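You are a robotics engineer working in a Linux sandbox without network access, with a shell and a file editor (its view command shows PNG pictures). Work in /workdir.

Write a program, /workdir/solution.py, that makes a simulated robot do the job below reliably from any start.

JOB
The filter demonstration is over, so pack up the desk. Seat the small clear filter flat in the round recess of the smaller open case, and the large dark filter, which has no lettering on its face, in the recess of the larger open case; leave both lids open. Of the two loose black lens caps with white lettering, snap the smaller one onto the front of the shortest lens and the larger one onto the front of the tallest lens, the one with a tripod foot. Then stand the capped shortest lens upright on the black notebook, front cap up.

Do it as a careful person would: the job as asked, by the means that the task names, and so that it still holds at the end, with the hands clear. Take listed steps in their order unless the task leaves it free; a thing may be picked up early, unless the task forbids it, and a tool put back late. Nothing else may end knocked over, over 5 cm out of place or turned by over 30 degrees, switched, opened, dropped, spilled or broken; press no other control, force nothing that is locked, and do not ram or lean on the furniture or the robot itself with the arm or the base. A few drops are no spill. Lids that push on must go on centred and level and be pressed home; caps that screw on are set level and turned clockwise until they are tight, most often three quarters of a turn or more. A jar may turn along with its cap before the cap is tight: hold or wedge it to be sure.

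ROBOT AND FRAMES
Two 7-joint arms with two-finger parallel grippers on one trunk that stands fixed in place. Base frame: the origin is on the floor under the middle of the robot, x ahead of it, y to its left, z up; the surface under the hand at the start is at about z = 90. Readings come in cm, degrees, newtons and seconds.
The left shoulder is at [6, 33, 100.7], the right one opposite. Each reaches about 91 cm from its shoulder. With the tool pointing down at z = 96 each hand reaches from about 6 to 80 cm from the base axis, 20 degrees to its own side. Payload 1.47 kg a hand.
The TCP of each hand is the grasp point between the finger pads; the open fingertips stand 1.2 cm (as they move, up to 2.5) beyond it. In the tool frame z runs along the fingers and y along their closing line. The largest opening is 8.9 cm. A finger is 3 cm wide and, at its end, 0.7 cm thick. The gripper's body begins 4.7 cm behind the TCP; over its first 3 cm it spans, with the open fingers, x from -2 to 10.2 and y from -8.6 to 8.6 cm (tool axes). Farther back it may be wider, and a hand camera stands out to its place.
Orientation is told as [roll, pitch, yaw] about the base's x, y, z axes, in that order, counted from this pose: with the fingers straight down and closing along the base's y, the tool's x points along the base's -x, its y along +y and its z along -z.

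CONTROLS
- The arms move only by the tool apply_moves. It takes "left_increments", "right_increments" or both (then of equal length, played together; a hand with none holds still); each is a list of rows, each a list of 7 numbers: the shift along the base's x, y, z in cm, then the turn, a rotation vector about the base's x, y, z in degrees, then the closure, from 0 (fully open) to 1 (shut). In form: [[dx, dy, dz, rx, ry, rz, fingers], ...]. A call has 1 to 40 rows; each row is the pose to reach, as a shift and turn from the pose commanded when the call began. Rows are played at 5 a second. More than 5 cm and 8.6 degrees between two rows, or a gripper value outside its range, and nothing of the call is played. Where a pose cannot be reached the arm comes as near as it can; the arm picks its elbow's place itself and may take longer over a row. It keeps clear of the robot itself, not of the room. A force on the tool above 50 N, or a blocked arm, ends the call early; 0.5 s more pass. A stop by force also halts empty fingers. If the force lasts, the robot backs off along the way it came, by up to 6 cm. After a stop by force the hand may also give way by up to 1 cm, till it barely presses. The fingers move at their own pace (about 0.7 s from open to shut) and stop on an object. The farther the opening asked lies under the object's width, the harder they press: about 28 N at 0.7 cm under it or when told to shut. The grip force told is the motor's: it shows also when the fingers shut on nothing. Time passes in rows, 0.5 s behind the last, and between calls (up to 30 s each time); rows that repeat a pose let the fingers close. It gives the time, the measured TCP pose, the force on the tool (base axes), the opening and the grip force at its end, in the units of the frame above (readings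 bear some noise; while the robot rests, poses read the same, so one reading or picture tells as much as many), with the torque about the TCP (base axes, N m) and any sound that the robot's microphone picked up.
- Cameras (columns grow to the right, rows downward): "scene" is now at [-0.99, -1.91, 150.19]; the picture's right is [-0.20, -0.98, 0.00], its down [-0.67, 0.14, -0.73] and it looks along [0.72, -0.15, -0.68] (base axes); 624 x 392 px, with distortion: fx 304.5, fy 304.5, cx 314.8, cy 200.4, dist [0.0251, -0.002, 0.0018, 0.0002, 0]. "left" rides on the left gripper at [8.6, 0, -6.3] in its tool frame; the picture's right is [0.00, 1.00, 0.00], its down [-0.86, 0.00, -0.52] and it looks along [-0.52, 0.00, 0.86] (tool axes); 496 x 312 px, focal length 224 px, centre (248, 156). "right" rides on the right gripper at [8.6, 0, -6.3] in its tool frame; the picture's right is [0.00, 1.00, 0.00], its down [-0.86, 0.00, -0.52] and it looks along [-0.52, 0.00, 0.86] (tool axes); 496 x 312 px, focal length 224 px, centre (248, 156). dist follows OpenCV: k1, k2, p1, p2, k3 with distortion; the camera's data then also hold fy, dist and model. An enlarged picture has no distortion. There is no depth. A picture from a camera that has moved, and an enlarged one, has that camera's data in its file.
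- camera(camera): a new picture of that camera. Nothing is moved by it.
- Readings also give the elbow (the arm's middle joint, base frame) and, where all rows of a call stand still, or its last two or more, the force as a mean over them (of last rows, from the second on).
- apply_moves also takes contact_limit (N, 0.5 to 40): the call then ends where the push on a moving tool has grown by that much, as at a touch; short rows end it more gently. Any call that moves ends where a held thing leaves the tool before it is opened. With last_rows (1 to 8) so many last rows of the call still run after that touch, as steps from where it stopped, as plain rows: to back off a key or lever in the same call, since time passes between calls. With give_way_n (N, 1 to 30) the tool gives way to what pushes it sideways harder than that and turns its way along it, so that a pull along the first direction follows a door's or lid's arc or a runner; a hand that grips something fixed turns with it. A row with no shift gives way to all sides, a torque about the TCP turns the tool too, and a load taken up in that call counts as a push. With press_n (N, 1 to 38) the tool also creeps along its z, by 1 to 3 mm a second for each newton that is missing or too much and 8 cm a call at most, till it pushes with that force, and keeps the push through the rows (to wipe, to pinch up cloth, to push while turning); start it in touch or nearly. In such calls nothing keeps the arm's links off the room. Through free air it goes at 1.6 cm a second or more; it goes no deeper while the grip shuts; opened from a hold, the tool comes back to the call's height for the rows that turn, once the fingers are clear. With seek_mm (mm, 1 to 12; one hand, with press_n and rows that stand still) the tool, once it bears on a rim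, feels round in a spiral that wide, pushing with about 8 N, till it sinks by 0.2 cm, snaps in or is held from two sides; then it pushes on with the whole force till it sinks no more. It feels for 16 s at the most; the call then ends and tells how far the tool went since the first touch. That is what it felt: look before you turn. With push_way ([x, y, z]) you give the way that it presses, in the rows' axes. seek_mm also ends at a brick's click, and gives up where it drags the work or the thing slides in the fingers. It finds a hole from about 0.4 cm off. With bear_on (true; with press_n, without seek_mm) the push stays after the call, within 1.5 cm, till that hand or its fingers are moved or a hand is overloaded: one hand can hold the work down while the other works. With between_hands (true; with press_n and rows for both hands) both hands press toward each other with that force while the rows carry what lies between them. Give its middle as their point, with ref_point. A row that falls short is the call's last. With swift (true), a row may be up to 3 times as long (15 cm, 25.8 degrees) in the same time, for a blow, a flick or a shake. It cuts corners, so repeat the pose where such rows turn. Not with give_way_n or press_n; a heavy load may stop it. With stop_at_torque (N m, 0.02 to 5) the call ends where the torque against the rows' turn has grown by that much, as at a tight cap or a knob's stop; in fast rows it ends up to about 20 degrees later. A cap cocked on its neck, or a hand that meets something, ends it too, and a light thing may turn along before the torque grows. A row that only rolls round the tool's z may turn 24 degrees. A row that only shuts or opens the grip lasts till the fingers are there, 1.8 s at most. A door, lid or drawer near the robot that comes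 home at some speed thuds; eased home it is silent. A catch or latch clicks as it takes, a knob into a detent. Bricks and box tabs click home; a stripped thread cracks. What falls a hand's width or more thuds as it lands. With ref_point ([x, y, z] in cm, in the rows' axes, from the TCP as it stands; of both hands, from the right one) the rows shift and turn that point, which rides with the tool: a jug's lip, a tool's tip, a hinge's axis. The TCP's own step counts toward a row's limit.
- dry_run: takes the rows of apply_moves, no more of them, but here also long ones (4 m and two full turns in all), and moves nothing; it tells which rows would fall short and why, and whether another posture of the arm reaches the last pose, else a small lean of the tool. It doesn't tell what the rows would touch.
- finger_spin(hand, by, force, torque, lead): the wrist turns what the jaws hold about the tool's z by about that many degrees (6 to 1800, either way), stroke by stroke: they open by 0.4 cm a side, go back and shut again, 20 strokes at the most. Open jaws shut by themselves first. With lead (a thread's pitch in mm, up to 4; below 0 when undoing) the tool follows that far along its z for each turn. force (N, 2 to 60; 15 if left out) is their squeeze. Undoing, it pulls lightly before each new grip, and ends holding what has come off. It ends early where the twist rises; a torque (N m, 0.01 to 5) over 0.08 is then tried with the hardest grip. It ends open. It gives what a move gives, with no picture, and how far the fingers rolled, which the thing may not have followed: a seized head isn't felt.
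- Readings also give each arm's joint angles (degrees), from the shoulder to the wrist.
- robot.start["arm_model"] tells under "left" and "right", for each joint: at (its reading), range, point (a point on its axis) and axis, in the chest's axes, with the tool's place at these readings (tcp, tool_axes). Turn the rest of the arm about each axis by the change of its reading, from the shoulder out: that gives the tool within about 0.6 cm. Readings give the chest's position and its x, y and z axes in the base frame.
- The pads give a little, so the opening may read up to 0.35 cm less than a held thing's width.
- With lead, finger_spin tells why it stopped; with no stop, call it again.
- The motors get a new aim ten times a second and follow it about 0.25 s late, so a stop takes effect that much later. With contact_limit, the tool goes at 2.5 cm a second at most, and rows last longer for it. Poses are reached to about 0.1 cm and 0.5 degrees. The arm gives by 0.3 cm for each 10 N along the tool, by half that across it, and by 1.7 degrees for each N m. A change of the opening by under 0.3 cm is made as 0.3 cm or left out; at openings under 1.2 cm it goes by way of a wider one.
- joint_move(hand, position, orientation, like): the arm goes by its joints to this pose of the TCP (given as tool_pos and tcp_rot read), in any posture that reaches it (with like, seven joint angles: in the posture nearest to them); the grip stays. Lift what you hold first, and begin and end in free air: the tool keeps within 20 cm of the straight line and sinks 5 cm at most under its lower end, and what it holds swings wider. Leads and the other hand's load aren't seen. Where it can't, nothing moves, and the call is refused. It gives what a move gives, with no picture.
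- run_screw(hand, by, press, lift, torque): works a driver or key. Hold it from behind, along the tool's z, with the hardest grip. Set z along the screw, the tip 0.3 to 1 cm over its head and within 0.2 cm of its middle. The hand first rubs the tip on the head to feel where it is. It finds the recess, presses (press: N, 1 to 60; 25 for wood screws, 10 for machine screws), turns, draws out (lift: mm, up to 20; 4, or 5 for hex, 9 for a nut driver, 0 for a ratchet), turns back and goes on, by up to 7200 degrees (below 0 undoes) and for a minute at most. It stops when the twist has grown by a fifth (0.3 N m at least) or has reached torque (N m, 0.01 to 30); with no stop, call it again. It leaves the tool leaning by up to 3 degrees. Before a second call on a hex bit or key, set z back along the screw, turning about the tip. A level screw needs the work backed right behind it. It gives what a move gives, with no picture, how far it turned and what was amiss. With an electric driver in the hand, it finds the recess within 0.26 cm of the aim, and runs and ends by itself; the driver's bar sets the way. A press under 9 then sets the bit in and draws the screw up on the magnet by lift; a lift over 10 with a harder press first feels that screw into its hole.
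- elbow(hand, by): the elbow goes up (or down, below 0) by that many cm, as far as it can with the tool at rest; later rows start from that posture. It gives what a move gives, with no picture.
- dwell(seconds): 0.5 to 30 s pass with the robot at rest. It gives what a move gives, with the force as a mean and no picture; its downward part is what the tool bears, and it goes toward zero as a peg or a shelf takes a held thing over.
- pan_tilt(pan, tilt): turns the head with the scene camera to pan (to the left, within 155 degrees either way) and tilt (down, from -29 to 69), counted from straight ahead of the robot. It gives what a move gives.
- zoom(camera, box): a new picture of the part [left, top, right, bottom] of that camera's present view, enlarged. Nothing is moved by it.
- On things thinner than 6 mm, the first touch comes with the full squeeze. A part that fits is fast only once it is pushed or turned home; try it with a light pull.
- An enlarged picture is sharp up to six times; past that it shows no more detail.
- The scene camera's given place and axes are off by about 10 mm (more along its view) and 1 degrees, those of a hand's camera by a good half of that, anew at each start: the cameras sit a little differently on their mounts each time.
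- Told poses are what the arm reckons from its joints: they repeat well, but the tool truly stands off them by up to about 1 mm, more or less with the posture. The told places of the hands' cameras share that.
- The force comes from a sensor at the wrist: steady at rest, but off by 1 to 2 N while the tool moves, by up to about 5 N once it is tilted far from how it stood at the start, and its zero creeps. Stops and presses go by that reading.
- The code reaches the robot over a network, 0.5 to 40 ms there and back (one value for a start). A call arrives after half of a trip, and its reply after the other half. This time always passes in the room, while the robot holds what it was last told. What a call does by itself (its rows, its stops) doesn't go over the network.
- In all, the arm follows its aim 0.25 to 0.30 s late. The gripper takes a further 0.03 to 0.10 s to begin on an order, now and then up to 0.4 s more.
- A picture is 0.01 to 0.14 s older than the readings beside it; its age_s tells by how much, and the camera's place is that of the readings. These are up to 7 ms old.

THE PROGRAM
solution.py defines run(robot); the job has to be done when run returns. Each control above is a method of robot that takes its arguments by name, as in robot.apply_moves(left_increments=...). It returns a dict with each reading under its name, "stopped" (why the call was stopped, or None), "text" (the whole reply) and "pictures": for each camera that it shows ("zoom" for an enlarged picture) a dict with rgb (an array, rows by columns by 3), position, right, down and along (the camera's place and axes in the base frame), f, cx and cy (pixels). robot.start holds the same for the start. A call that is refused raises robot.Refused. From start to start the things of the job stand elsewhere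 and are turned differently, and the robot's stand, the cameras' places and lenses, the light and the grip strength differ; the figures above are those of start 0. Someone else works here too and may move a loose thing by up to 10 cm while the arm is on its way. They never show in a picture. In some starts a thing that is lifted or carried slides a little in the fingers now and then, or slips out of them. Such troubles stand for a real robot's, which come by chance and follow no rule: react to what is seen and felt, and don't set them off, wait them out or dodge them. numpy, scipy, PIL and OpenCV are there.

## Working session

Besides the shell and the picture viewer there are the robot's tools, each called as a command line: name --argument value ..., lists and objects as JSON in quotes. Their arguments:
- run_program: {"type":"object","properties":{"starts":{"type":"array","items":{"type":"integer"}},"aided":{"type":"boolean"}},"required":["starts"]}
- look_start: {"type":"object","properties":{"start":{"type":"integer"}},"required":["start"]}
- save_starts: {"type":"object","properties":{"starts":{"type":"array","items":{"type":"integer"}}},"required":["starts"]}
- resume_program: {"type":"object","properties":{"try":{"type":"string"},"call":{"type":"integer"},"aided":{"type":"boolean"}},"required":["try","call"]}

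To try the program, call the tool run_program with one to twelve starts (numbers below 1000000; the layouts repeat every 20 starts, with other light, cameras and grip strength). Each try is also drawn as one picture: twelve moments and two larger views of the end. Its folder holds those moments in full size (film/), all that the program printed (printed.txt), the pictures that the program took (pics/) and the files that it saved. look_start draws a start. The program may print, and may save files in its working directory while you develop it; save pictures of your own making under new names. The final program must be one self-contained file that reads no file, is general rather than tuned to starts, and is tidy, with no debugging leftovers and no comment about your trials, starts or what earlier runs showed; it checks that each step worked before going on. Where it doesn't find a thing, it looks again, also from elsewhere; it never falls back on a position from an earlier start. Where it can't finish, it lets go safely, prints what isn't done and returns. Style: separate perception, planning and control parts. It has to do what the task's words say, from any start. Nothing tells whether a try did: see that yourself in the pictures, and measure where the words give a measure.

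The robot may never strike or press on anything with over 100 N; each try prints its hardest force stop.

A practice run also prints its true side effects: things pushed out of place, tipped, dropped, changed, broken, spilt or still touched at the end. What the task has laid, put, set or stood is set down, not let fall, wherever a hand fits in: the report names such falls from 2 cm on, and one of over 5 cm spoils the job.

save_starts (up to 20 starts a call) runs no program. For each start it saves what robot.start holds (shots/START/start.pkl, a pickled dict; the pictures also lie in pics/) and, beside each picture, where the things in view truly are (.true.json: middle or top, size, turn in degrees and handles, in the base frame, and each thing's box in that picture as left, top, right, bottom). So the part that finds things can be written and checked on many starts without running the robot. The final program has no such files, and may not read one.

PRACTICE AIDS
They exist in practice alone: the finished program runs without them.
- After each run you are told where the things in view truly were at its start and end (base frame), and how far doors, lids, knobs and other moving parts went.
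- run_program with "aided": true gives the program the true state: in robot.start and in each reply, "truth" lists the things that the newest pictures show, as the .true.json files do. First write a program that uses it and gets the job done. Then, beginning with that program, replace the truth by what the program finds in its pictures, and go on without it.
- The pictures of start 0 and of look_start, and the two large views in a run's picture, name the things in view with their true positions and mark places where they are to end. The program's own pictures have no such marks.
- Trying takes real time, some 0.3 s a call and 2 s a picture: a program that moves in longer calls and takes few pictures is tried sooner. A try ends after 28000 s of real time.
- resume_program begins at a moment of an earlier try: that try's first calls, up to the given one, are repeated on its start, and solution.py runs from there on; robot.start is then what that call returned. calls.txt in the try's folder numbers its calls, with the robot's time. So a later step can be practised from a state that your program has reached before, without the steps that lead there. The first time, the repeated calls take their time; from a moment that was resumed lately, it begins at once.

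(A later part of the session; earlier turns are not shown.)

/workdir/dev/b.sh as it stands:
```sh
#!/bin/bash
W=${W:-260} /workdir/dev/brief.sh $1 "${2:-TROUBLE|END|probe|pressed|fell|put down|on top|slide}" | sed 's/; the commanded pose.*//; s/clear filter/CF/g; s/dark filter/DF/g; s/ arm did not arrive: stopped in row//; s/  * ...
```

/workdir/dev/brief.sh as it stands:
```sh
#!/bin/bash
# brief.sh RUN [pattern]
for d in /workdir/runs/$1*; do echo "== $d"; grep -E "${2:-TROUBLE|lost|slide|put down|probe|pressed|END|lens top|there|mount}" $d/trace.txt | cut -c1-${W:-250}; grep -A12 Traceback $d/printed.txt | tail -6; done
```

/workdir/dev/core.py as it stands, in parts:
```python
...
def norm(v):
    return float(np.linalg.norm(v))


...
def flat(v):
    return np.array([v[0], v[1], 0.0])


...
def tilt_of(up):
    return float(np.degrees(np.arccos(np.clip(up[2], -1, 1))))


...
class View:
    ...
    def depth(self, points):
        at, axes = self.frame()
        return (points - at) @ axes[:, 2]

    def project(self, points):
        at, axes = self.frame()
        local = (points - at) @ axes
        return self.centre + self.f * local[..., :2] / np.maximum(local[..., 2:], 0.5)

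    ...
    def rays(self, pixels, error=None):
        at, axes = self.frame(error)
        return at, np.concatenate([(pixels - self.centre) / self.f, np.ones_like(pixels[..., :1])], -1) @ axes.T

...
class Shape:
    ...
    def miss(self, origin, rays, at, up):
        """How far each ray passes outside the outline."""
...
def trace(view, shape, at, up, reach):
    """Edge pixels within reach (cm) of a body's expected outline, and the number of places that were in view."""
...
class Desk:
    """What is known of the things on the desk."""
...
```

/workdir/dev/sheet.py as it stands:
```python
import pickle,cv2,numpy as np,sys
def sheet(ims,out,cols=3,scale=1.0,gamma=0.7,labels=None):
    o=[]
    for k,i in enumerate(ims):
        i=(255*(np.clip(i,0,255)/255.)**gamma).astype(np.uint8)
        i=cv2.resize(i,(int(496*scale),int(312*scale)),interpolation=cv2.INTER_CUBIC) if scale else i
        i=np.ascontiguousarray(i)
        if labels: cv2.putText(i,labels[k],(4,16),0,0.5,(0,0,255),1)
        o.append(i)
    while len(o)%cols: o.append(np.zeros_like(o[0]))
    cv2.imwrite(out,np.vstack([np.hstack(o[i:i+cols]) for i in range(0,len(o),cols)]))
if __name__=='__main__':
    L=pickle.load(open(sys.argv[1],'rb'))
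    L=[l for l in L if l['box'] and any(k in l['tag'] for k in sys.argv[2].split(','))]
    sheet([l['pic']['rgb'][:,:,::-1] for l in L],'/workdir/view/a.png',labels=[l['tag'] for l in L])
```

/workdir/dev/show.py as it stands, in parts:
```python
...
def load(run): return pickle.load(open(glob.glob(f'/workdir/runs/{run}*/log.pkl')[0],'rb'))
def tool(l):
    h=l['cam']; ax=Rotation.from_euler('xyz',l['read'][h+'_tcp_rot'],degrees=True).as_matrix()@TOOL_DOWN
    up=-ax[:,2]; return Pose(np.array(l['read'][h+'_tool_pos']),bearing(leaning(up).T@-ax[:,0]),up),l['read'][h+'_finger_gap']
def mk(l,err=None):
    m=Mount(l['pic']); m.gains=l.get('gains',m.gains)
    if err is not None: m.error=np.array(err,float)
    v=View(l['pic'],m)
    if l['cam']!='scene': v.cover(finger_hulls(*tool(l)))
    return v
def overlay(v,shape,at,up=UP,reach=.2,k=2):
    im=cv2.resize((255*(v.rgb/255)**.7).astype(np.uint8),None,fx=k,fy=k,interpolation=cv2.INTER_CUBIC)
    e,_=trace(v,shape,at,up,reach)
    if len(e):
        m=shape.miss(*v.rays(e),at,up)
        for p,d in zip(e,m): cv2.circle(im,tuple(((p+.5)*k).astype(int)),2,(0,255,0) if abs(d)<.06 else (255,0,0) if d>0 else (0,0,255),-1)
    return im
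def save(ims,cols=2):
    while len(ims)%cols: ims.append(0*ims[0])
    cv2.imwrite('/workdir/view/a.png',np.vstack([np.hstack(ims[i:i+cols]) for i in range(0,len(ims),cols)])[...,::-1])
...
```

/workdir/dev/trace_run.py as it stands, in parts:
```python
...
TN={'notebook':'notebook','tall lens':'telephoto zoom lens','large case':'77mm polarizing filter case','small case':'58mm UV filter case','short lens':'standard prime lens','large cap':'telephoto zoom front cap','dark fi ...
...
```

run_program --starts '[40,44]' --aided true

```text
start 40: the program ran to its end; ended at 2039 s after 1185 calls; force stops 0; side effects: none; picture: runs/036_start40/film.png
truly, at the start (base frame, cm): 58mm UV filter middle [42.4, -4.5, 90.3], turned -67.0 degrees; 58mm UV filter case top [59.4, 1.5, 90.3], turned 147.0 degrees; 77mm polarizing filter middle [34.0, -13.0, 90.2], turned -90.0 degrees; 77mm polarizing filter case top [49.0, -13.0, 90.3], turned 90.0 degrees; standard prime lens middle [43.0, -26.0, 93.6], turned -90.0 degrees; telephoto zoom lens middle [47.0, 15.0, 101.5], turned -90.0 degrees; standard prime rear cap middle [43.0, -26.0, 90.7], turned -90.0 degrees; notebook middle [47.0, -43.0, 90.6], turned -90.0 degrees; telephoto lens focus ring middle [47.0, 15.0, 107.3], turned to 0.0 degrees (shut 0.0, open 110.0); telephoto lens zoom ring middle [47.0, 15.0, 102.5], turned to 0.0 degrees (shut 0.0, open 80.0); tripod collar middle [47.0, 13.6, 97.2], turned to 0.0 degrees (shut 0.0, open 90.0); telephoto zoom front cap middle [33.0, 15.0, 90.4], turned -90.0 degrees; standard lens focus ring middle [43.0, -26.0, 94.9], turned to 0.0 degrees (shut 0.0, open 110.0); telephoto zoom rear cap middle [47.0, 15.0, 90.7], turned -90.0 degrees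; standard prime front cap middle [32.0, -29.0, 90.4], turned -90.0 degrees; 77mm polarizer ring middle [34.0, -13.0, 90.6], turned to -0.0 degrees (shut 0.0, open 360.0)
truly, at the end (base frame, cm): 58mm UV filter middle [59.4, 1.5, 90.7], turned -51.0 degrees; 58mm UV filter case top [59.4, 1.6, 90.3], turned 147.0 degrees; 77mm polarizing filter middle [49.0, -13.1, 90.5], turned -76.0 degrees; 77mm polarizing filter case top [49.0, -13.0, 90.3], turned 90.0 degrees; standard prime lens middle [43.0, -26.0, 93.6], turned -90.0 degrees; telephoto zoom lens middle [47.0, 15.0, 101.5], turned -90.0 degrees; standard prime rear cap middle [43.0, -26.0, 90.7], turned -90.0 degrees; notebook middle [47.0, -43.0, 90.6], turned -90.0 degrees
truly, parts that move: telephoto lens focus ring turns from 0 (shut) to 110 (open) degrees: 0 at the start, 0 to 0 on the way, 0 at the end; telephoto lens zoom ring turns from 0 (shut) to 80 (open) degrees: 0 at the start, 0 to 0 on the way, 0 at the end; tripod collar turns from 0 (shut) to 90 (open) degrees: 0 at the start, 0 to 0 on the way, 0 at the end; standard lens focus ring turns from 0 (shut) to 110 (open) degrees: 0 at the start, 0 to 0 on the way, 0 at the end; 77mm polarizer ring turns from 0 (shut) to 360 (open) degrees: -0 at the start, -1.1 to 0.8 on the way, -0.9 at the end; 77mm polarizing filter case lid turns from 0 (shut) to 175 (open) degrees: 175 at the start, 175 to 175 on the way, 175 at the end; 58mm UV filter case lid turns from 0 (shut) to 175 (open) degrees: 175 at the start, 175 to 175 on the way, 175 at the end; 58mm neutral density filter case lid turns from 0 (shut) to 175 (open) degrees: -0 at the start, -0 to -0 on the way, -0 at the end
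cpu 35 pics 229

start 44: the program ran to its end; ended at 2004 s after 1190 calls; force stops 0; side effects: none; picture: runs/036_start44/film.png
truly, at the start (base frame, cm): 58mm UV filter middle [42.2, 4.5, 90.3], turned 61.0 degrees; 58mm UV filter case top [65.7, 1.0, 90.3], turned 129.0 degrees; 77mm polarizing filter middle [34.0, -8.0, 90.2], turned -90.0 degrees; 77mm polarizing filter case top [49.0, -8.0, 90.3], turned 90.0 degrees; standard prime lens middle [43.0, -21.0, 93.6], turned -90.0 degrees; telephoto zoom lens middle [47.0, 20.0, 101.5], turned -90.0 degrees; standard prime rear cap middle [43.0, -21.0, 90.7], turned -90.0 degrees; notebook middle [46.2, -38.9, 90.6], turned -5.0 degrees; telephoto lens focus ring middle [47.0, 20.0, 107.3], turned to 0.0 degrees (shut 0.0, open 110.0); telephoto lens zoom ring middle [47.0, 20.0, 102.5], turned to 0.0 degrees (shut 0.0, open 80.0); tripod collar middle [47.0, 18.6, 97.2], turned to 0.0 degrees (shut 0.0, open 90.0); standard lens focus ring middle [43.0, -21.0, 94.9], turned to 0.0 degrees (shut 0.0, open 110.0); telephoto zoom front cap middle [33.0, 20.0, 90.4], turned -90.0 degrees; 77mm polarizer ring middle [34.0, -8.0, 90.6], turned to -0.0 degrees (shut 0.0, open 360.0); standard prime front cap middle [32.0, -24.0, 90.4], turned -90.0 degrees; telephoto zoom rear cap middle [47.0, 20.0, 90.7], turned -90.0 degrees
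truly, at the end (base frame, cm): 58mm UV filter middle [65.7, 1.1, 90.7], turned 156.0 degrees; 58mm UV filter case top [65.6, 1.1, 90.3], turned 128.0 degrees; 77mm polarizing filter middle [48.8, -8.0, 90.5], turned -88.0 degrees; 77mm polarizing filter case top [48.9, -8.0, 90.3], turned 90.0 degrees; standard prime lens middle [43.0, -21.0, 93.6], turned -90.0 degrees; telephoto zoom lens middle [47.0, 20.0, 101.5], turned -90.0 degrees; standard prime rear cap middle [43.0, -21.0, 90.7], turned -90.0 degrees; notebook middle [46.2, -38.9, 90.6], turned -5.0 degrees
truly, parts that move: telephoto lens focus ring turns from 0 (shut) to 110 (open) degrees: 0 at the start, 0 to 0 on the way, 0 at the end; telephoto lens zoom ring turns from 0 (shut) to 80 (open) degrees: 0 at the start, 0 to 0 on the way, 0 at the end; tripod collar turns from 0 (shut) to 90 (open) degrees: 0 at the start, 0 to 0 on the way, 0 at the end; standard lens focus ring turns from 0 (shut) to 110 (open) degrees: 0 at the start, 0 to 0 on the way, 0 at the end; 77mm polarizer ring turns from 0 (shut) to 360 (open) degrees: -0 at the start, -31 to -0 on the way, -30.8 at the end; wide lens focus ring turns from 0 (shut) to 110 (open) degrees: 0 at the start, 0 to 0 on the way, 0 at the end; 77mm polarizing filter case lid turns from 0 (shut) to 175 (open) degrees: 175 at the start, 175 to 175 on the way, 175 at the end; 58mm UV filter case lid turns from 0 (shut) to 175 (open) degrees: 175 at the start, 175 to 175 on the way, 175 at the end
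cpu 38 pics 224
```

```bash
cd /workdir; dev/b.sh 036 'TROUBLE (?!test)|TROUBLE the|END|probe|fell|put down|on top|darkened|TEST done|gripped' | cut -c1-170
```

```text
== 036_start40
199s #25 gripped CF right 6.01 22.3
211s #26 fell CF [59.4 1.4 t0 z90.3 y-32.0] [59.4 1.4 90. ] [59.5 1.4 93.8]
222s #28 darkened 0.54 [59.44 1.36 90.67]
222s #28 on top CF [59.4 1.4 t0 z90.3 y-32.0] small case [59.47496577 1.3678161 90.33327241]
232s #28 gripped CF right 6.01 22.0
247s #28 put down CF [49.4 -0.6 t0 z90.0 y-68.0] [49.5 -0.6 90. ] 0.01
267s #31 TROUBLE the CF could not be measured
281s #33 darkened -0.00 [50.86 -7.22 90.67]
281s #33 on top CF [49.4 -0.6 t0 z90.0 y-68.0] small case None
381s #45 TROUBLE the CF could not be measured
432s #54 TROUBLE the CF could not be measured
484s #63 TROUBLE the CF could not be measured
575s #73 gripped CF left 5.84 27.5
587s #74 fell CF [59.9 1.9 t5 z90.2 y-16.0] [60. 1.9 90. ] [60. 1.9 94.9]
600s #76 darkened 0.55 [59.97 1.91 90.65]
600s #76 on top CF [59.9 1.9 t5 z90.2 y-16.0] small case [59.97092368 1.90243508 90.31686155]
611s #76 gripped CF left 6.01 22.6
626s #76 put down CF [50.0 -2.0 t0 z90.0 y-75.0] [50. -2.1 90. ] -0.02
718s #89 gripped CF left 5.92 27.8
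730s #90 fell CF [58.1 2.5 t3 z90.5 y-24.0] [57.8 2.7 90. ] [57.8 2.7 95.8]
742s #92 darkened 0.56 [58.07 2.61 90.66]
742s #92 on top CF [58.1 2.5 t3 z90.5 y-24.0] small case [58.10277115 2.63635266 90.32220265]
752s #92 gripped CF left 6.01 22.1
768s #92 put down CF [50.1 -3.3 t0 z90.0 y-93.0] [50.1 -3.3 90. ] -0.12
853s #105 gripped CF left 6.01 22.3
866s #106 fell CF [62.0 0.6 t2 z90.6 y-33.0] [62.1 0.6 90. ] [62.1 0.6 95.8]
877s #108 darkened 0.48 [62.11 0.63 90.67]
877s #108 on top CF [62.0 0.6 t2 z90.6 y-33.0] small case [62.08706232 0.61438478 90.33041708]
888s #108 gripped CF left 6.01 28.0
904s #108 put down CF [50.1 -3.3 t0 z90.0 y-105.0] [50.1 -3.4 90. ] -0.35
1020s #121 gripped CF left 5.88 27.2
1032s #122 fell CF [59.4 -2.0 t0 z90.7 y-50.0] [59.4 -2. 90. ] [59.3 -2. 95.9]
1044s #124 darkened 0.35 [59.31 -2.08 90.63]
1044s #124 on top CF [59.4 -2.0 t0 z90.7 y-50.0] small case [59.33321335 -2.06146396 90.29977261]
1054s #124 gripped CF left 6.01 22.4
1070s #124 put down CF [49.6 -2.1 t0 z90.0 y-110.0] [49.4 -2. 90. ] -0.39
1160s #137 gripped CF left 5.75 21.7
1207s #138 probe CF 0.34 0.65 0.02
1209s #138 TEST done CF [59.4 1.5 t0 z90.3 y-51.0] True
1265s #145 gripped DF right 7.83 27.7
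1276s #146 fell DF [49.0 -13.0 t0 z90.3 y-93.0] [ 49. -13.1 90. ] [ 49. -13.1 93.4]
1289s #148 darkened 0.95 [ 49.23 -13.14 90.67]
1289s #148 on top DF [49.0 -13.0 t0 z90.3 y-93.0] large case [ 49.19007254 -13.06245678 90.31442143]
1300s #148 gripped DF right 7.92 22.9
1302s #148 TROUBLE the DF has slipped
1302s #148 TROUBLE the right 1 (right hand): the held thing left the tool
1302s #148 fell DF [48.9 -13.1 t0 z90.3 y-93.0] [ 49.2 -13. 90. ] [ 49.1 -13. 95.8]
1313s #150 darkened 0.95 [ 49.23 -13.14 90.67]
1313s #150 on top DF [48.9 -13.1 t0 z90.3 y-93.0] large case [ 49.19306807 -13.0663316 90.31442143]
1324s #150 gripped DF right 7.92 23.3
1338s #150 put down DF [37.0 -13.2 t0 z90.0 y-65.0] [ 37.1 -13.1 90. ] -0.01
1420s #163 gripped DF right 7.92 23.0
1431s #164 fell DF [49.6 -12.7 t4 z90.2 y-84.0] [ 49.6 -12.8 90. ] [ 49.6 -12.9 94.3]
1443s #166 darkened 0.87 [ 49.5 -12.88 90.67]
1443s #166 on top DF [49.6 -12.7 t4 z90.2 y-84.0] large case [ 49.52957374 -12.89605539 90.30707086]
1454s #166 gripped DF right 7.88 27.0
1470s #166 put down DF [37.6 -12.7 t0 z90.0 y-56.0] [ 37.5 -12.9 90. ] -0.25
1551s #179 gripped DF right 7.69 21.1
1562s #180 fell DF [47.7 -12.2 t5 z90.2 y-67.0] [ 47.5 -12.1 90. ] [ 47.4 -12. 95.3]
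1572s #182 darkened 0.74 [ 47.87 -12.41 90.68]
1572s #182 on top DF [47.7 -12.2 t5 z90.2 y-67.0] large case [ 47.92009612 -12.4341204 90.31586516]
1582s #182 gripped DF right 7.73 22.5
1596s #182 put down DF [36.0 -12.2 t0 z90.0 y-68.0] [ 35.9 -12.4 90. ] -0.04
1701s #195 gripped DF right 7.77 27.2
1712s #196 fell DF [52.2 -14.1 t0 z90.7 y-67.0] [ 52.2 -14.2 90. ] [ 52.2 -14.2 95.3]
1722s #198 darkened 0.70 [ 52.16 -14.21 90.69]
1722s #198 on top DF [52.2 -14.1 t0 z90.7 y-67.0] large case [ 52.17827899 -14.19607816 90.32735447]
1733s #198 gripped DF right 7.92 24.1
1750s #198 put down DF [48.2 -2.1 t0 z90.0 y-48.0] [48.2 -2.2 90. ] -0.42
1842s #211 gripped DF right 7.92 22.0
1853s #212 fell DF [49.0 -17.5 t0 z90.7 y-52.0] [ 49. -17.6 90. ] [ 49. -17.6 95.3]
1864s #214 darkened 0.77 [ 48.9 -17.7 90.68]
1864s #214 on top DF [49.0 -17.5 t0 z90.7 y-52.0] large case [ 48.86888502 -17.71606343 90.32155711]
1874s #214 gripped DF right 7.92 23.5
1889s #214 put down DF [36.8 -17.5 t0 z90.0 y-15.0] [ 36.9 -17.7 90. ] -0.20
1977s #227 gripped DF right 7.92 23.0
2029s #228 probe DF 0.38 0.75 0.03
2031s #228 TEST done DF [49.0 -13.1 t0 z90.3 y-76.0] True
END CF: [0. 0. 0.3] t0/0 z[90.3, 91.0] | DF: [ 0. -0.1 0.1] t0/0 z[90.3, 90.8] | small cap: [-11. -3. -3.2] t0/0 z[90.0, 90.8] | large cap: [-14. 0. -11.1] t0/0 z[90.0, 9
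== 036_start44
193s #25 gripped CF left 5.95 22.6
206s #26 fell CF [65.6 1.0 t0 z90.3 y119.0] [65.6 1. 90. ] [65.6 1. 93.8]
218s #28 darkened 0.88 [65.7 1.02 90.63]
218s #28 on top CF [65.6 1.0 t0 z90.3 y119.0] small case [65.72025823 0.99555867 90.29756667]
228s #28 gripped CF left 5.98 23.1
244s #28 put down CF [57.6 6.9 t0 z90.0 y111.0] [57.7 7. 90. ] 0.01
329s #41 gripped CF left 5.92 27.2
340s #42 fell CF [66.2 1.4 t6 z90.2 y151.0] [66.2 1.4 90. ] [66.2 1.4 94.8]
353s #44 darkened 0.51 [66.28 1.42 90.64]
353s #44 on top CF [66.2 1.4 t6 z90.2 y151.0] small case [66.26119123 1.43784656 90.3058001 ]
364s #44 gripped CF left 5.98 22.4
378s #44 put down CF [58.3 7.5 t0 z90.0 y139.0] [58.3 7.4 90. ] 0.05
491s #57 gripped CF right 5.88 27.8
502s #58 fell CF [64.0 2.3 t2 z90.5 y132.0] [64.1 2.3 90. ] [64.1 2.3 95.9]
510s #60 darkened 0.17 [63.99 2.26 90.63]
510s #60 on top CF [64.0 2.3 t2 z90.5 y132.0] small case None
544s #65 gripped CF right 5.88 27.8
558s #65 put down CF [54.0 2.4 t0 z90.0 y147.0] [54. 2.3 90. ] 0.12
645s #78 gripped CF right 5.92 27.1
651s #79 TROUBLE the right hand finds no clear way
670s #79 put down CF [44.0 2.4 t0 z90.0 y134.0] [44. 2.4 90. ] 0.01
745s #89 gripped CF right 5.88 27.0
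757s #90 fell CF [65.5 -2.7 t0 z90.7 y132.0] [65.5 -2.6 90. ] [65.4 -2.7 95.9]
765s #92 darkened 0.60 [65.47 -2.69 90.64]
765s #92 on top CF [65.5 -2.7 t0 z90.7 y132.0] small case [65.45113307 -2.70740966 90.30494732]
776s #92 gripped CF right 5.95 27.9
792s #92 put down CF [57.4 5.4 t0 z90.0 y154.0] [57.4 5.2 90. ] -0.38
895s #105 gripped CF right 5.81 26.4
956s #106 probe CF 0.37 0.70 0.05
958s #106 TEST done CF [65.7 1.1 t0 z90.3 y156.0] True
1006s #113 gripped DF right 7.88 27.8
1018s #114 fell DF [49.0 -8.0 t0 z90.3 y-87.0] [48.9 -8. 90. ] [48.9 -8. 93.3]
1030s #116 darkened 0.95 [49.12 -7.99 90.64]
1030s #116 on top DF [49.0 -8.0 t0 z90.3 y-87.0] large case [49.08350136 -7.9542745 90.28173032]
1042s #116 gripped DF right 7.59 26.7
1064s #116 put down DF [37.1 -8.0 t0 z90.0 y-67.0] [37.1 -3.9 90. ] 0.51
1148s #129 gripped DF right 7.66 27.2
1159s #130 fell DF [49.4 -7.5 t4 z90.2 y-86.0] [49.4 -7.5 90. ] [49.4 -7.5 94.4]
1171s #132 darkened 0.89 [49.23 -7.61 90.64]
1171s #132 on top DF [49.4 -7.5 t4 z90.2 y-86.0] large case [49.27012678 -7.6472538 90.28055073]
1183s #132 gripped DF right 7.88 22.6
1197s #132 put down DF [37.2 -7.2 t0 z90.0 y-62.0] [37.2 -7.6 90. ] 0.19
1306s #145 gripped DF right 7.77 27.0
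1318s #146 fell DF [47.4 -7.0 t3 z90.4 y-74.0] [47.3 -6.9 90. ] [47.3 -6.9 95.4]
1328s #148 darkened 0.70 [47.49 -7.08 90.66]
1328s #148 on top DF [47.4 -7.0 t3 z90.4 y-74.0] large case [47.50461049 -7.14012565 90.29984728]
1339s #148 gripped DF right 7.84 27.7
1355s #148 put down DF [35.4 -7.0 t0 z90.0 y-75.0] [35.4 -7.1 90. ] -0.21
1439s #161 gripped DF right 7.66 25.9
1441s #161 TROUBLE the right 2 (right hand): the held thing left the tool
1441s #161 fell DF [34.7 -6.1 t0 z90.0 y-71.0] [35.4 -6.9 90. ] [35.3 -7. 95.4]
1524s #175 gripped DF right 7.66 27.1
1535s #176 fell DF [52.1 -9.1 t0 z90.7 y-73.0] [52.2 -9.1 90. ] [52.2 -9.1 95.4]
1546s #178 darkened 0.67 [52.08 -9.12 90.64]
1546s #178 on top DF [52.1 -9.1 t0 z90.7 y-73.0] large case [51.99791126 -9.15129651 90.28291344]
1557s #178 gripped DF right 7.88 23.6
1573s #178 put down DF [52.1 3.0 t0 z90.0 y-33.0] [52. 2.9 90. ] -0.41
1683s #191 gripped DF right 7.91 22.9
1694s #192 fell DF [48.3 -11.5 t2 z90.5 y-62.0] [ 48.9 -12.5 90. ] [ 48.9 -12.5 95.2]
1705s #194 darkened 0.75 [ 48.25 -11.48 90.65]
1705s #194 on top DF [48.3 -11.5 t2 z90.5 y-62.0] large case [ 48.24513234 -11.54266434 90.28939662]
1716s #194 gripped DF right 7.88 27.5
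1731s #194 put down DF [36.3 -11.6 t0 z90.0 y-54.0] [ 36.3 -11.6 90. ] -0.30
1817s #207 gripped DF right 7.56 27.0
1822s #207 TROUBLE the right 11 (right hand): the held thing left the tool
1822s #207 fell DF [45.6 -8.9 t0 z90.7 y-106.0] [47.3 -9.3 90. ] [47.4 -9.3 96. ]
1832s #209 darkened 0.55 [45.43 -9.04 90.64]
1832s #209 on top DF [45.6 -8.9 t0 z90.7 y-106.0] large case [45.48895543 -9.24423348 90.27704931]
1843s #209 gripped DF right 7.88 22.4
1855s #209 put down DF [33.4 -8.9 t0 z90.0 y-98.0] [33.5 -9.2 90. ] 0.81
1945s #222 gripped DF right 7.77 27.1
1995s #223 probe DF 0.41 0.78 0.03
1997s #223 TEST done DF [48.8 -8.0 t0 z90.3 y-88.0] True
END CF: [0.1 0.1 0.3] t0/0 z[90.3, 91.0] | DF: [-0.1 0. 0.1] t0/0 z[90.3, 90.8] | small cap: [-11. -3. -3.2] t0/0 z[90.0, 90.8] | large cap: [-14. 0. -11.1] t0/0 z[90.0, grep: warning: ? at start of expression
grep: warning: ? at start of expression
```

```bash
cd /workdir; grep -E "measured clear|recognise clear" runs/036_start40/trace.txt | sed -n 4,20p | cut -c1-200; python3 - <<'E'
import sys; sys.path.insert(0,'/workdir/dev')
from show import *
L=load('036_start40'); ims=[]
sh=Desk()['clear filter'].shape
for i in (30,31,44,45):
    l=L[i-1]; v=mk(l,l['err']); c=np.array(l['T']['58mm UV filter']['centre']); ims.append(overlay(v,sh,flat(c)+90*UP,k=1.5))
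L=load('036_start44')
for i in (59,60):
    l=L[i-1]; ims.append(cv2.resize((255*(l['pic']['rgb']/255)**.7).astype(np.uint8),None,fx=1.5,fy=1.5))
save(ims,2)
E
```

```text
260s #30 recognise clear filter [49.34 -0.55 89.92] 1.00 1.00
267s #31 recognise clear filter [49.54 -0.8  89.94] 1.00 1.00
267s #31 measured clear filter [49.4 -0.6 t0 z90.0 y-68.0] (0.15,-0.18,89.97 t3.1 s0.36 v1.00) (0.06,-0.12,89.99 t0.0 s0.36 v1.00)
300s #35 recognise clear filter [49.44 -0.56 90.01] 1.00 1.00
307s #36 recognise clear filter [49.42 -0.62 90.03] 1.00 1.00
307s #36 measured clear filter [49.4 -0.6 t0 z90.0 y-68.0] (0.03,-0.00,90.02 t1.0 s0.83 v1.00) (0.04,0.00,90.01 t0.0 s0.86 v1.00)
374s #44 recognise clear filter [49.31 -0.56 89.9 ] 1.00 1.00
381s #45 recognise clear filter [49.56 -0.81 89.9 ] 1.00 1.00
381s #45 measured clear filter [49.4 -0.6 t0 z90.0 y-68.0] (0.15,-0.17,89.96 t3.3 s0.39 v1.00) (0.06,-0.11,89.99 t0.0 s0.42 v1.00)
426s #53 recognise clear filter [49.45 -0.65 89.91] 0.98 1.00
432s #54 recognise clear filter [49.33 -0.58 89.92] 1.00 1.00
432s #54 measured clear filter [49.4 -0.6 t0 z90.0 y-68.0] (0.12,-0.02,90.15 t5.4 s0.72 v1.00) (0.11,-0.04,89.97 t0.0 s0.49 v1.00)
477s #62 recognise clear filter [49.35 -0.57 89.93] 1.00 1.00
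484s #63 recognise clear filter [49.53 -0.82 89.93] 1.00 1.00
484s #63 measured clear filter [49.4 -0.6 t0 z90.0 y-68.0] (0.14,-0.18,89.97 t3.2 s0.39 v1.00) (0.04,-0.13,89.99 t0.0 s0.34 v1.00)
551s #71 recognise clear filter [49.42 -0.59 90.05] 1.00 1.00
559s #72 recognise clear filter [49.42 -0.56 90.04] 1.00 1.00
```

View /workdir/view/a.png

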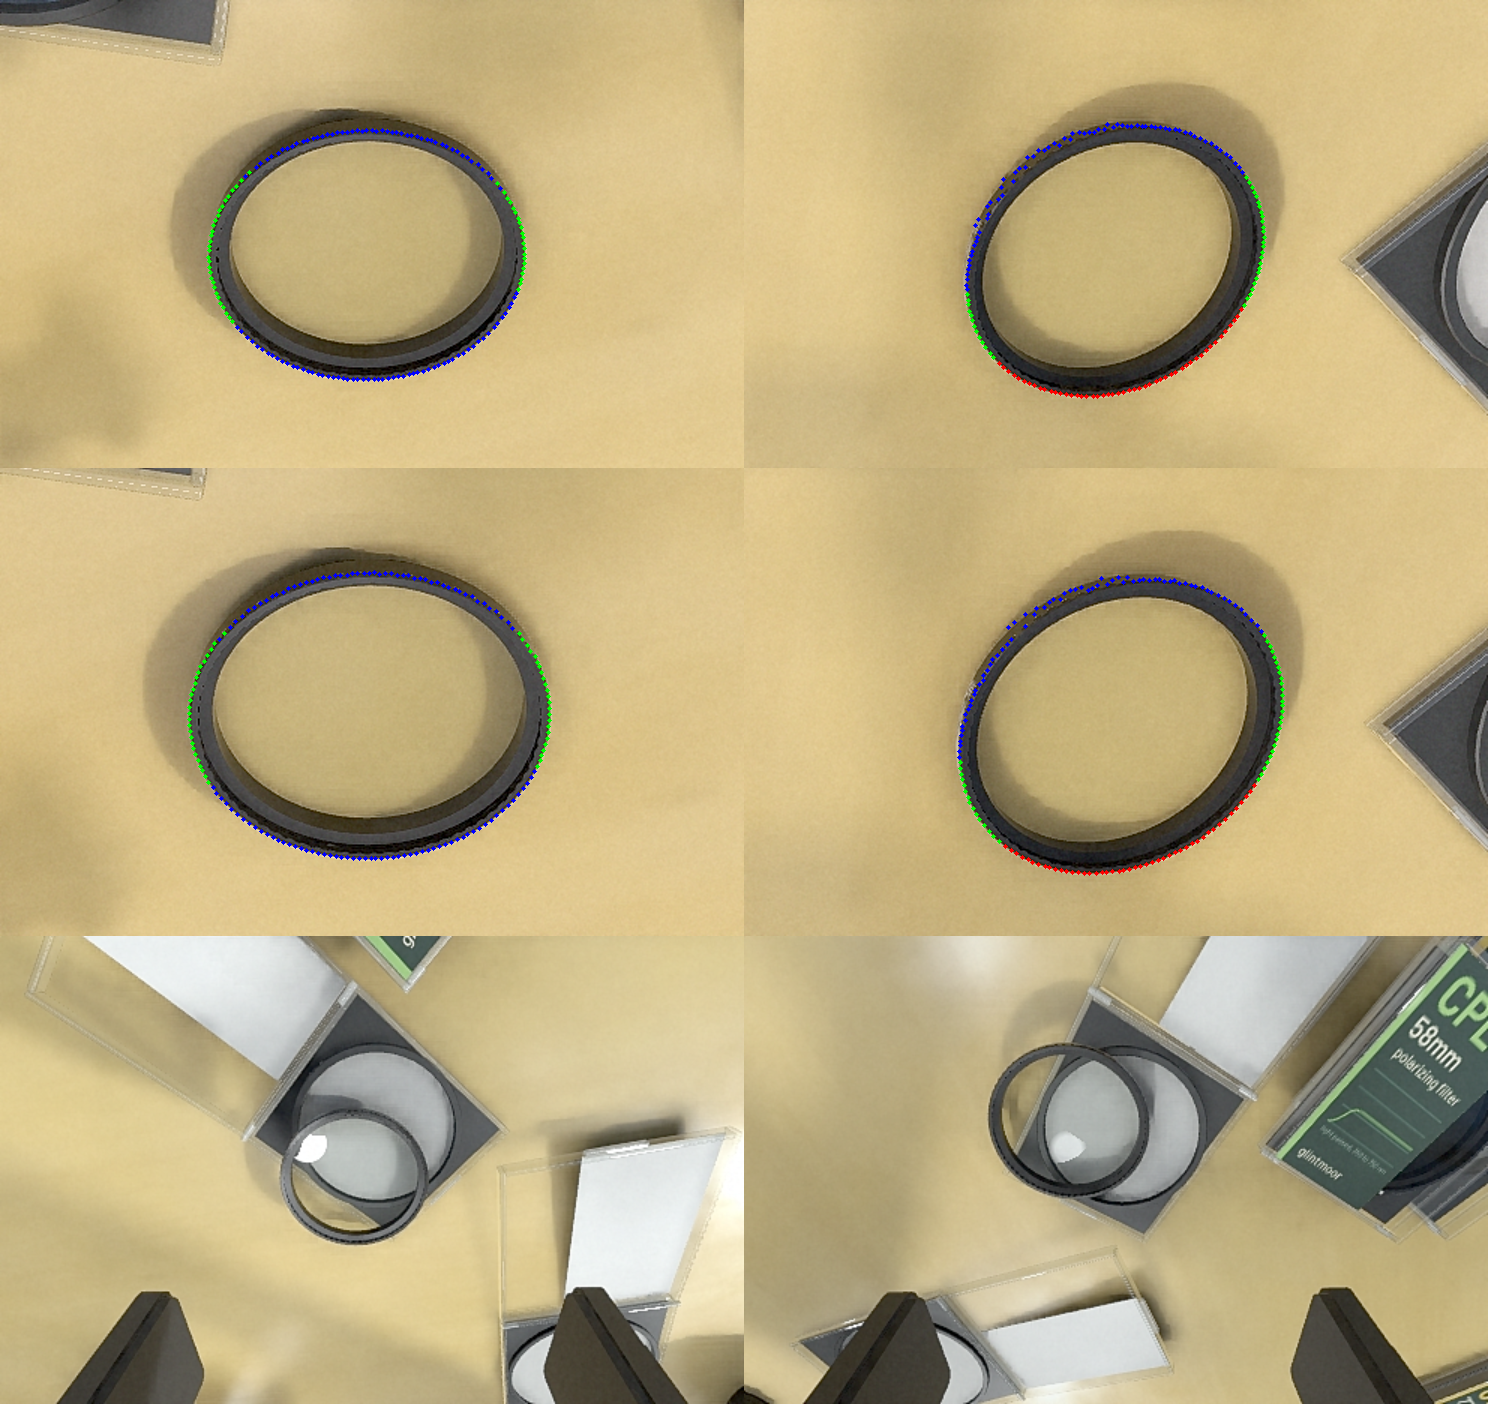

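```bash
cd /workdir; grep -E "mount|desk height|measured" runs/036_start40/trace.txt | head -24 | cut -c1-200; python3 - <<'E'
import sys; sys.path.insert(0,'/workdir/dev')
from show import *
L=load('036_start40')
for i in (30,31,35,36,44,45,53,54,62,63,71,72):
    l=L[i-1]; p,g=tool(l); print(i,l['cam'],p.at.round(1),round(p.yaw),round(tilt_of(p.up)),np.round(l['err'],3), l['pic'].get('age_s'), np.round(l['read'][l['cam']+'_joint angles']))
E
```

```text
56s #2 desk height 90.00
79s #8 mount [0.166 0.151 1.128 0.014 0.003 0.003] large case [49.0 -13.0 t0 z90.0 y90.0] (0.01,-0.03,90.32 t0.5 s1.00 v1.00)
117s #15 mount [-0.359  0.013 -1.178  0.     0.005  0.006] large case [49.0 -13.0 t0 z90.0 y90.0] (0.03,-0.11,90.32 t0.2 s0.96 v1.00)
141s #18 measured tall lens [47.0 15.0 t0 z90.8 y-90.0] (0.01,-0.09,90.07 t0.1 s0.81 v1.00) (0.00,-0.04,90.04 t0.0 s0.81 v1.00)
157s #21 measured small case [59.4 1.5 t0 z90.0 y147.0] (0.03,-0.04,90.35 t0.2 s0.99 v1.00) (0.02,-0.04,90.34 t0.0 s0.99 v1.00)
181s #24 measured clear filter [42.4 -4.5 t0 z90.0 y-67.0] (0.03,-0.11,89.97 t2.0 s0.81 v1.00) (0.04,-0.11,89.98 t0.0 s0.79 v1.00)
267s #31 measured clear filter [49.4 -0.6 t0 z90.0 y-68.0] (0.15,-0.18,89.97 t3.1 s0.36 v1.00) (0.06,-0.12,89.99 t0.0 s0.36 v1.00)
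267s #31 TROUBLE the clear filter could not be measured
307s #36 measured clear filter [49.4 -0.6 t0 z90.0 y-68.0] (0.03,-0.00,90.02 t1.0 s0.83 v1.00) (0.04,0.00,90.01 t0.0 s0.86 v1.00)
330s #39 measured small case [59.4 1.5 t0 z90.0 y148.0] (0.06,-0.12,90.28 t0.3 s0.99 v1.00) (0.06,-0.12,90.29 t0.0 s1.00 v1.00)
354s #42 measured small case [59.4 1.5 t0 z90.0 y148.0] (0.05,-0.03,90.40 t0.8 s1.00 v1.00) (0.05,-0.02,90.35 t0.0 s1.00 v1.00)
381s #45 measured clear filter [49.4 -0.6 t0 z90.0 y-68.0] (0.15,-0.17,89.96 t3.3 s0.39 v1.00) (0.06,-0.11,89.99 t0.0 s0.42 v1.00)
381s #45 TROUBLE the clear filter could not be measured
398s #48 measured small case [59.4 1.5 t0 z90.0 y148.0] (0.07,-0.10,90.28 t0.5 s0.98 v1.00) (0.07,-0.10,90.30 t0.0 s0.98 v1.00)
415s #51 measured small case [59.4 1.5 t0 z90.0 y148.0] (0.09,-0.15,90.19 t0.8 s0.99 v1.00) (0.10,-0.12,90.29 t0.0 s0.64 v1.00)
432s #54 measured clear filter [49.4 -0.6 t0 z90.0 y-68.0] (0.12,-0.02,90.15 t5.4 s0.72 v1.00) (0.11,-0.04,89.97 t0.0 s0.49 v1.00)
432s #54 TROUBLE the clear filter could not be measured
448s #57 measured small case [59.4 1.5 t0 z90.0 y148.0] (0.08,-0.15,90.22 t0.4 s1.00 v1.00) (0.08,-0.13,90.28 t0.0 s1.00 v1.00)
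465s #60 measured small case [59.4 1.5 t0 z90.0 y148.0] (0.08,-0.12,90.25 t0.1 s0.99 v1.00) (0.09,-0.12,90.29 t0.0 s0.99 v1.00)
484s #63 measured clear filter [49.4 -0.6 t0 z90.0 y-68.0] (0.14,-0.18,89.97 t3.2 s0.39 v1.00) (0.04,-0.13,89.99 t0.0 s0.34 v1.00)
484s #63 TROUBLE the clear filter could not be measured
506s #66 measured small case [59.4 1.5 t0 z90.0 y148.0] (0.02,-0.04,90.29 t0.4 s1.00 v1.00) (0.02,-0.04,90.31 t0.0 s1.00 v1.00)
531s #69 measured small case [59.4 1.5 t0 z90.0 y148.0] (0.08,-0.13,90.30 t0.2 s0.98 v1.00) (0.08,-0.13,90.31 t0.0 s0.99 v1.00)
559s #72 measured clear filter [49.4 -0.6 t0 z90.0 y-68.0] (0.02,0.02,90.02 t1.0 s0.94 v1.00) (0.02,0.02,90.01 t0.0 s0.94 v1.00)
30 right [53.2 -2.2 99.6] 157 0 [-0.359  0.013 -1.178  0.     0.005  0.006] 0.112 [30. 17.  3. 90. -1. 72. 57.]
31 right [43.5 -3.3 99.5] -83 0 [-0.359  0.013 -1.178  0.     0.005  0.006] 0.124 [ 22.   1.  16. 111.  -0.  68. -58.]
35 left [49.7  1.4 99.6] 82 0 [0.166 0.151 1.128 0.014 0.003 0.003] 0.114 [ 38.  12.  -2.  97.   1.  71. -62.]
36 left [48.  -1.8 99.6] -138 0 [0.166 0.151 1.128 0.014 0.003 0.003] 0.125 [ 52.  14. -14.  95.   3.  72.  80.]
44 right [53.2 -2.2 99.7] 157 0 [-0.359  0.013 -1.178  0.     0.005  0.006] 0.119 [31. 17.  3. 90. -1. 73. 57.]
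45 right [43.6 -3.2 99.6] -83 0 [-0.359  0.013 -1.178  0.     0.005  0.006] 0.107 [ 22.   1.  16. 111.  -0.  68. -58.]
53 right [55.7 -1.9 99.7] -83 0 [-0.359  0.013 -1.178  0.     0.005  0.006] 0.132 [ 32.  22.  -1.  83.   0.  75. -65.]
54 right [53.1 -2.2 99.7] 156 0 [-0.359  0.013 -1.178  0.     0.005  0.006] 0.124 [ 44.  18. -13.  90.   4.  73.  54.]
62 right [53.1 -2.2 99.6] 157 0 [-0.359  0.013 -1.178  0.     0.005  0.006] 0.109 [31. 17.  3. 90. -1. 73. 57.]
63 right [43.6 -3.3 99.6] -83 0 [-0.359  0.013 -1.178  0.     0.005  0.006] 0.13 [ 22.   1.  16. 111.  -0.  68. -58.]
71 left [48.  -2.  99.7] -138 0 [0.166 0.151 1.128 0.014 0.003 0.003] 0.138 [36. 14.  5. 95. -1. 72. 83.]
72 left [49.6  1.4 99.7] 82 0 [0.166 0.151 1.128 0.014 0.003 0.003] 0.119 [ 21.  13.  17.  96.  -4.  71. -59.]
```

```bash
cd /workdir; cat > dev/bundle.py <<'E'
import sys; sys.path.insert(0,'/workdir/dev')
from show import *
def bundle(run,cam,verbose=True):
    L=load(run); D=Desk(); data=[]
    for i,l in enumerate(L):
        if l['cam']!=cam or 'close_up' not in l.get('by',[]) or 'thing' not in l and 0: continue
        v=mk(l,l['err']); best=None
        for name in ('clear filter','dark filter','small cap','large cap','small case','large case'):
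            x=l['T'].get(TN[name])
            if not x or x.get('tilt',0)>0 or x['foot_top_z'][0]>90.05: continue
            th=D[name]; at=flat(np.array(x.get('top',x.get('centre'))))+(90+th.rest_height)*UP
            if v.depth(at)<3 or norm(v.project(at)-np.array(v.size)/2)>60: continue
            f=fit(th.shape,[v],at,UP,.5,3.0,(0.9,.5,.3,.12,.08))
            if f.support<.7 or f.seen<.9: continue
            e,_=trace(v,th.shape,f.at,f.up,.1)
            data.append((i+1,name,v,th.shape,at,e[::3],l))
    def res(err): return np.concatenate([s.miss(*v.rays(e,err),at,UP) for _,_,v,s,at,e,_ in data])
    used=data[-1][2].mount.error
    r=least_squares(res,used,loss='cauchy',f_scale=.04)
    print(run,cam,len(data),'used',used.round(4),'best',r.x.round(4),'rms',np.median(abs(res(used))).round(3),np.median(abs(res(r.x))).round(3))
    if verbose:
        for i,name,v,s,at,e,l in data:
            o=[]
            for err in (used,r.x):
                q=least_squares(lambda d:s.miss(*v.rays(e,err),at+np.r_[d,0],UP),[0,0],loss='cauchy',f_scale=.04).x; o.append(q.round(2))
            p,g=tool(l); print(i,name,((at-p.at)@p.axes).round(1),round(p.yaw),*o)
if __name__=='__main__': bundle(sys.argv[1],sys.argv[2])
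E
python3 dev/bundle.py 036_start40 right | head -50
```

```text
036_start40 right 82 used [-3.5910e-01  1.3000e-02 -1.1776e+00  1.0000e-04  5.0000e-03  6.0000e-03] best [-0.5537 -0.2026 -1.2637 -0.0117  0.0142 -0.0081] rms 0.078 0.06
10 large case [ 1.9  0.  15.2] 85 [ 0.04 -0.11] [ 0.11 -0.06]
11 large case [1.9 0.  7.3] 85 [ 0.04 -0.1 ] [ 0.11 -0.13]
12 large case [ 2.  -0.1 15.3] -155 [ 0.04 -0.12] [-0.03 -0.09]
13 large case [ 2.  -0.1  7.2] -155 [ 0.04 -0.11] [ 0.05 -0.03]
14 large case [ 2.1  0.1 15.2] -35 [ 0.03 -0.11] [ 0.04 -0.18]
15 large case [2.1 0.1 7.2] -35 [ 0.02 -0.11] [-0.05 -0.13]
23 clear filter [ 2.  -0.   9.7] 158 [ 0.06 -0.11] [ 0.07 -0.06]
24 clear filter [2.1 0.1 9.6] -82 [ 0.04 -0.11] [-0.02 -0.12]
25 clear filter [ 1.9 -0.1  7.7] 168 [ 0.06 -0.11] [ 0.07 -0.05]
26 small case [ 2.  -0.   5.7] -157 [ 0.05 -0.14] [ 0.09 -0.05]
30 clear filter [-4.1  0.   9.6] 157 [ 0.14 -0.03] [ 0.02 -0.03]
31 clear filter [1.9 6.2 9.5] -83 [ 0.06 -0.13] [ 0.03 -0.04]
38 small case [ 2.  -0.1  9.2] 153 [ 0.08 -0.13] [ 0.12 -0.09]
39 small case [ 2.1 -0.1  9.3] -87 [ 0.06 -0.1 ] [-0.   -0.09]
44 clear filter [-4.1  0.1  9.7] 157 [ 0.13 -0.05] [ 0.01 -0.05]
45 clear filter [1.9 6.1 9.6] -83 [ 0.15 -0.21] [ 0.02 -0.02]
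47 small case [1.9 0.  9.3] 153 [ 0.09 -0.11] [ 0.13 -0.07]
48 small case [ 2.1 -0.2  9.3] -87 [ 0.06 -0.08] [-0.   -0.07]
50 small case [ 1.9 -0.1  9.2] 153 [ 0.13 -0.17] [ 0.19 -0.13]
51 small case [ 2.1 -0.1  9.1] -87 [ 0.09 -0.1 ] [ 0.03 -0.08]
53 clear filter [ 2.1 -6.1  9.7] -83 [ 0.04 -0.07] [ 0.04 -0.07]
54 clear filter [-4.   0.   9.7] 156 [ 0.14 -0.06] [ 0.01 -0.06]
56 small case [ 1.8 -0.   9.2] 153 [ 0.12 -0.17] [ 0.16 -0.12]
57 small case [ 2.2 -0.1  9.1] -87 [ 0.07 -0.1 ] [ 0.01 -0.09]
59 small case [ 1.9 -0.1  9.1] 153 [ 0.12 -0.13] [ 0.16 -0.08]
60 small case [ 2.1 -0.1  9.2] -88 [ 0.06 -0.1 ] [ 0.   -0.09]
62 clear filter [-4.  -0.   9.6] 157 [ 0.14 -0.05] [ 0.02 -0.04]
63 clear filter [2.  6.1 9.6] -83 [ 0.04 -0.14] [ 0.01 -0.05]
68 small case [ 2.  -0.1  9.2] 153 [ 0.09 -0.13] [ 0.13 -0.08]
69 small case [ 2.1 -0.1  9.2] -87 [ 0.07 -0.12] [ 0.01 -0.11]
110 clear filter [ 2.1 -0.   9.7] -86 [ 0.03 -0.16] [-0.03 -0.17]
111 clear filter [ 1.9 -0.2  9.7] 154 [ 0.02 -0.18] [ 0.04 -0.13]
116 small case [ 2.  -0.1  9.2] 153 [ 0.07 -0.14] [ 0.11 -0.09]
117 small case [ 2.2 -0.1  9.3] -87 [-0.01 -0.09] [-0.08 -0.08]
140 large case [ 1.9 -0.   9.2] 145 [ 0.03 -0.12] [ 0.08 -0.08]
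141 large case [ 2.1 -0.   9.2] -95 [ 0.04 -0.11] [-0.02 -0.09]
143 dark filter [2.  0.1 9.8] -84 [ 0.01 -0.11] [-0.04 -0.11]
144 dark filter [ 1.9 -0.1  9.8] 155 [ 0.02 -0.05] [0.04 0.01]
145 dark filter [ 2.  -0.   7.8] -134 [-0.  -0.1] [-0.02 -0.02]
146 large case [ 2.1 -0.1  5.7] -135 [ 0.03 -0.1 ] [0.04 0.01]
152 dark filter [ 2.1 -0.   9.7] -88 [ 0.06 -0.12] [ 0.   -0.13]
153 dark filter [ 1.8 -0.1  9.7] 152 [ 0.03 -0.14] [ 0.05 -0.08]
155 large case [ 2.  -0.   9.1] 145 [-0.01 -0.09] [ 0.04 -0.06]
156 large case [2.1 0.  9.3] -95 [-0.   -0.09] [-0.06 -0.06]
158 large case [ 1.9 -0.1  9.2] 145 [ 0.01 -0.12] [ 0.05 -0.07]
159 large case [2.1 0.  9.2] -95 [-0.01 -0.11] [-0.07 -0.09]
161 dark filter [ 1.9 -0.1  9.7] 152 [ 0.03 -0.15] [ 0.06 -0.09]
162 dark filter [2.1 0.  9.7] -88 [ 0.05 -0.17] [-0.01 -0.17]
163 dark filter [ 2.1 -0.1  7.7] -118 [ 0.02 -0.16] [ 0.   -0.07]
```

```bash
cd /workdir; grep -nE "short lens|TROUBLE" runs/033_start64/trace.txt | grep -v "seen" | tail -32 | cut -c1-170
```

```text
326:597s #62 recognise short lens [ 43.07 -21.03  89.8 ] 0.60 1.00
327:597s #62 measured short lens [43.0 -20.9 t0 z90.8 y-90.0] (-0.08,-0.28,89.98 t4.7 s0.71 v1.00) (0.09,0.01,89.97 t0.0 s0.63 v1.00)
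328:597s #62 yaw short lens [43.0 -20.9 t0 z90.8 y-90.0] 0.00
350:634s #67 confirmed short lens [43.0 -20.9 t0 z90.8 y-90.0] (0.11,0.02,89.97 t0.0 s0.57 v0.72)
430:806s #78 recognise short lens [ 42.9  -20.89  89.9 ] 0.71 1.00
432:812s #79 recognise short lens [ 42.86 -21.25  89.8 ] 0.44 1.00
433:812s #79 lost short lens [42.9 -21.0 t0 z90.8 y-90.0]
437:818s #81 recognise short lens [ 42.89 -20.92  89.91] 0.74 1.00
439:823s #82 recognise short lens [ 42.84 -21.2   89.87] 0.40 1.00
440:823s #82 lost short lens [42.9 -21.0 t0 z90.8 y-90.0]
444:828s #84 recognise short lens [ 42.91 -20.89  89.89] 0.73 1.00
446:834s #85 recognise short lens [ 42.82 -21.21  89.86] 0.39 1.00
447:834s #85 lost short lens [42.9 -21.0 t0 z90.8 y-90.0]
450:834s #86 TROUBLE the short lens does not stay in sight
458:847s #89 recognise short lens [ 42.89 -20.88  89.87] 0.74 1.00
460:852s #90 recognise short lens [ 42.84 -21.22  89.84] 0.45 1.00
461:852s #90 lost short lens [42.9 -21.0 t0 z90.8 y-90.0]
465:858s #92 recognise short lens [ 42.91 -20.93  89.94] 0.74 1.00
467:863s #93 recognise short lens [ 42.83 -21.19  89.89] 0.43 1.00
468:863s #93 lost short lens [42.9 -21.0 t0 z90.8 y-90.0]
472:868s #95 recognise short lens [ 42.88 -20.89  89.88] 0.72 1.00
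474:874s #96 recognise short lens [ 42.84 -21.2   89.84] 0.45 1.00
475:874s #96 lost short lens [42.9 -21.0 t0 z90.8 y-90.0]
478:874s #97 TROUBLE the short lens does not stay in sight
485:893s #100 recognise short lens [ 42.74 -21.04  89.84] 0.69 1.00
487:898s #101 recognise short lens [ 42.87 -20.88  89.77] 0.69 1.00
488:898s #101 measured short lens [42.9 -21.0 t0 z90.8 y-90.0] (-0.28,0.37,89.93 t5.6 s0.71 v1.00) (-0.08,-0.04,89.96 t0.0 s0.70 v1.00)
489:898s #101 yaw short lens [42.9 -21.0 t0 z90.8 y-90.0] 0.00
490:898s #101 plan short lens right (merit 3.92 yaw 198 lean 0)
493:915s #102 confirmed short lens [42.9 -21.0 t0 z90.8 y-90.0] (0.02,0.02,89.96 t0.0 s0.71 v1.00)
497:928s #102 gripped short lens right 7.43 25.0
507:END clear filter: [0.  0.  0.3] t0/0 z[90.3, 91.0] | dark filter: [0.  0.  0.1] t0/0 z[90.3, 90.8] | small cap: [0.  0.  2.9] t0/0 z[97.4, 98.2] | large cap: [ 0.   0
```

```bash
cd /workdir; python3 - <<'E'
import sys; sys.path.insert(0,'/workdir/dev')
from show import *
L=load('033_start64'); ims=[]
sh=SHORT_LENS
for i in (61,62,67,78,79,100):
    l=L[i-1]; v=mk(l,l['err']); c=np.array(l['T']['standard prime lens']['centre']); ims.append(overlay(v,sh,flat(c)+90*UP,k=1.5))
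save(ims,2)
E
```

```text
(no output)
```

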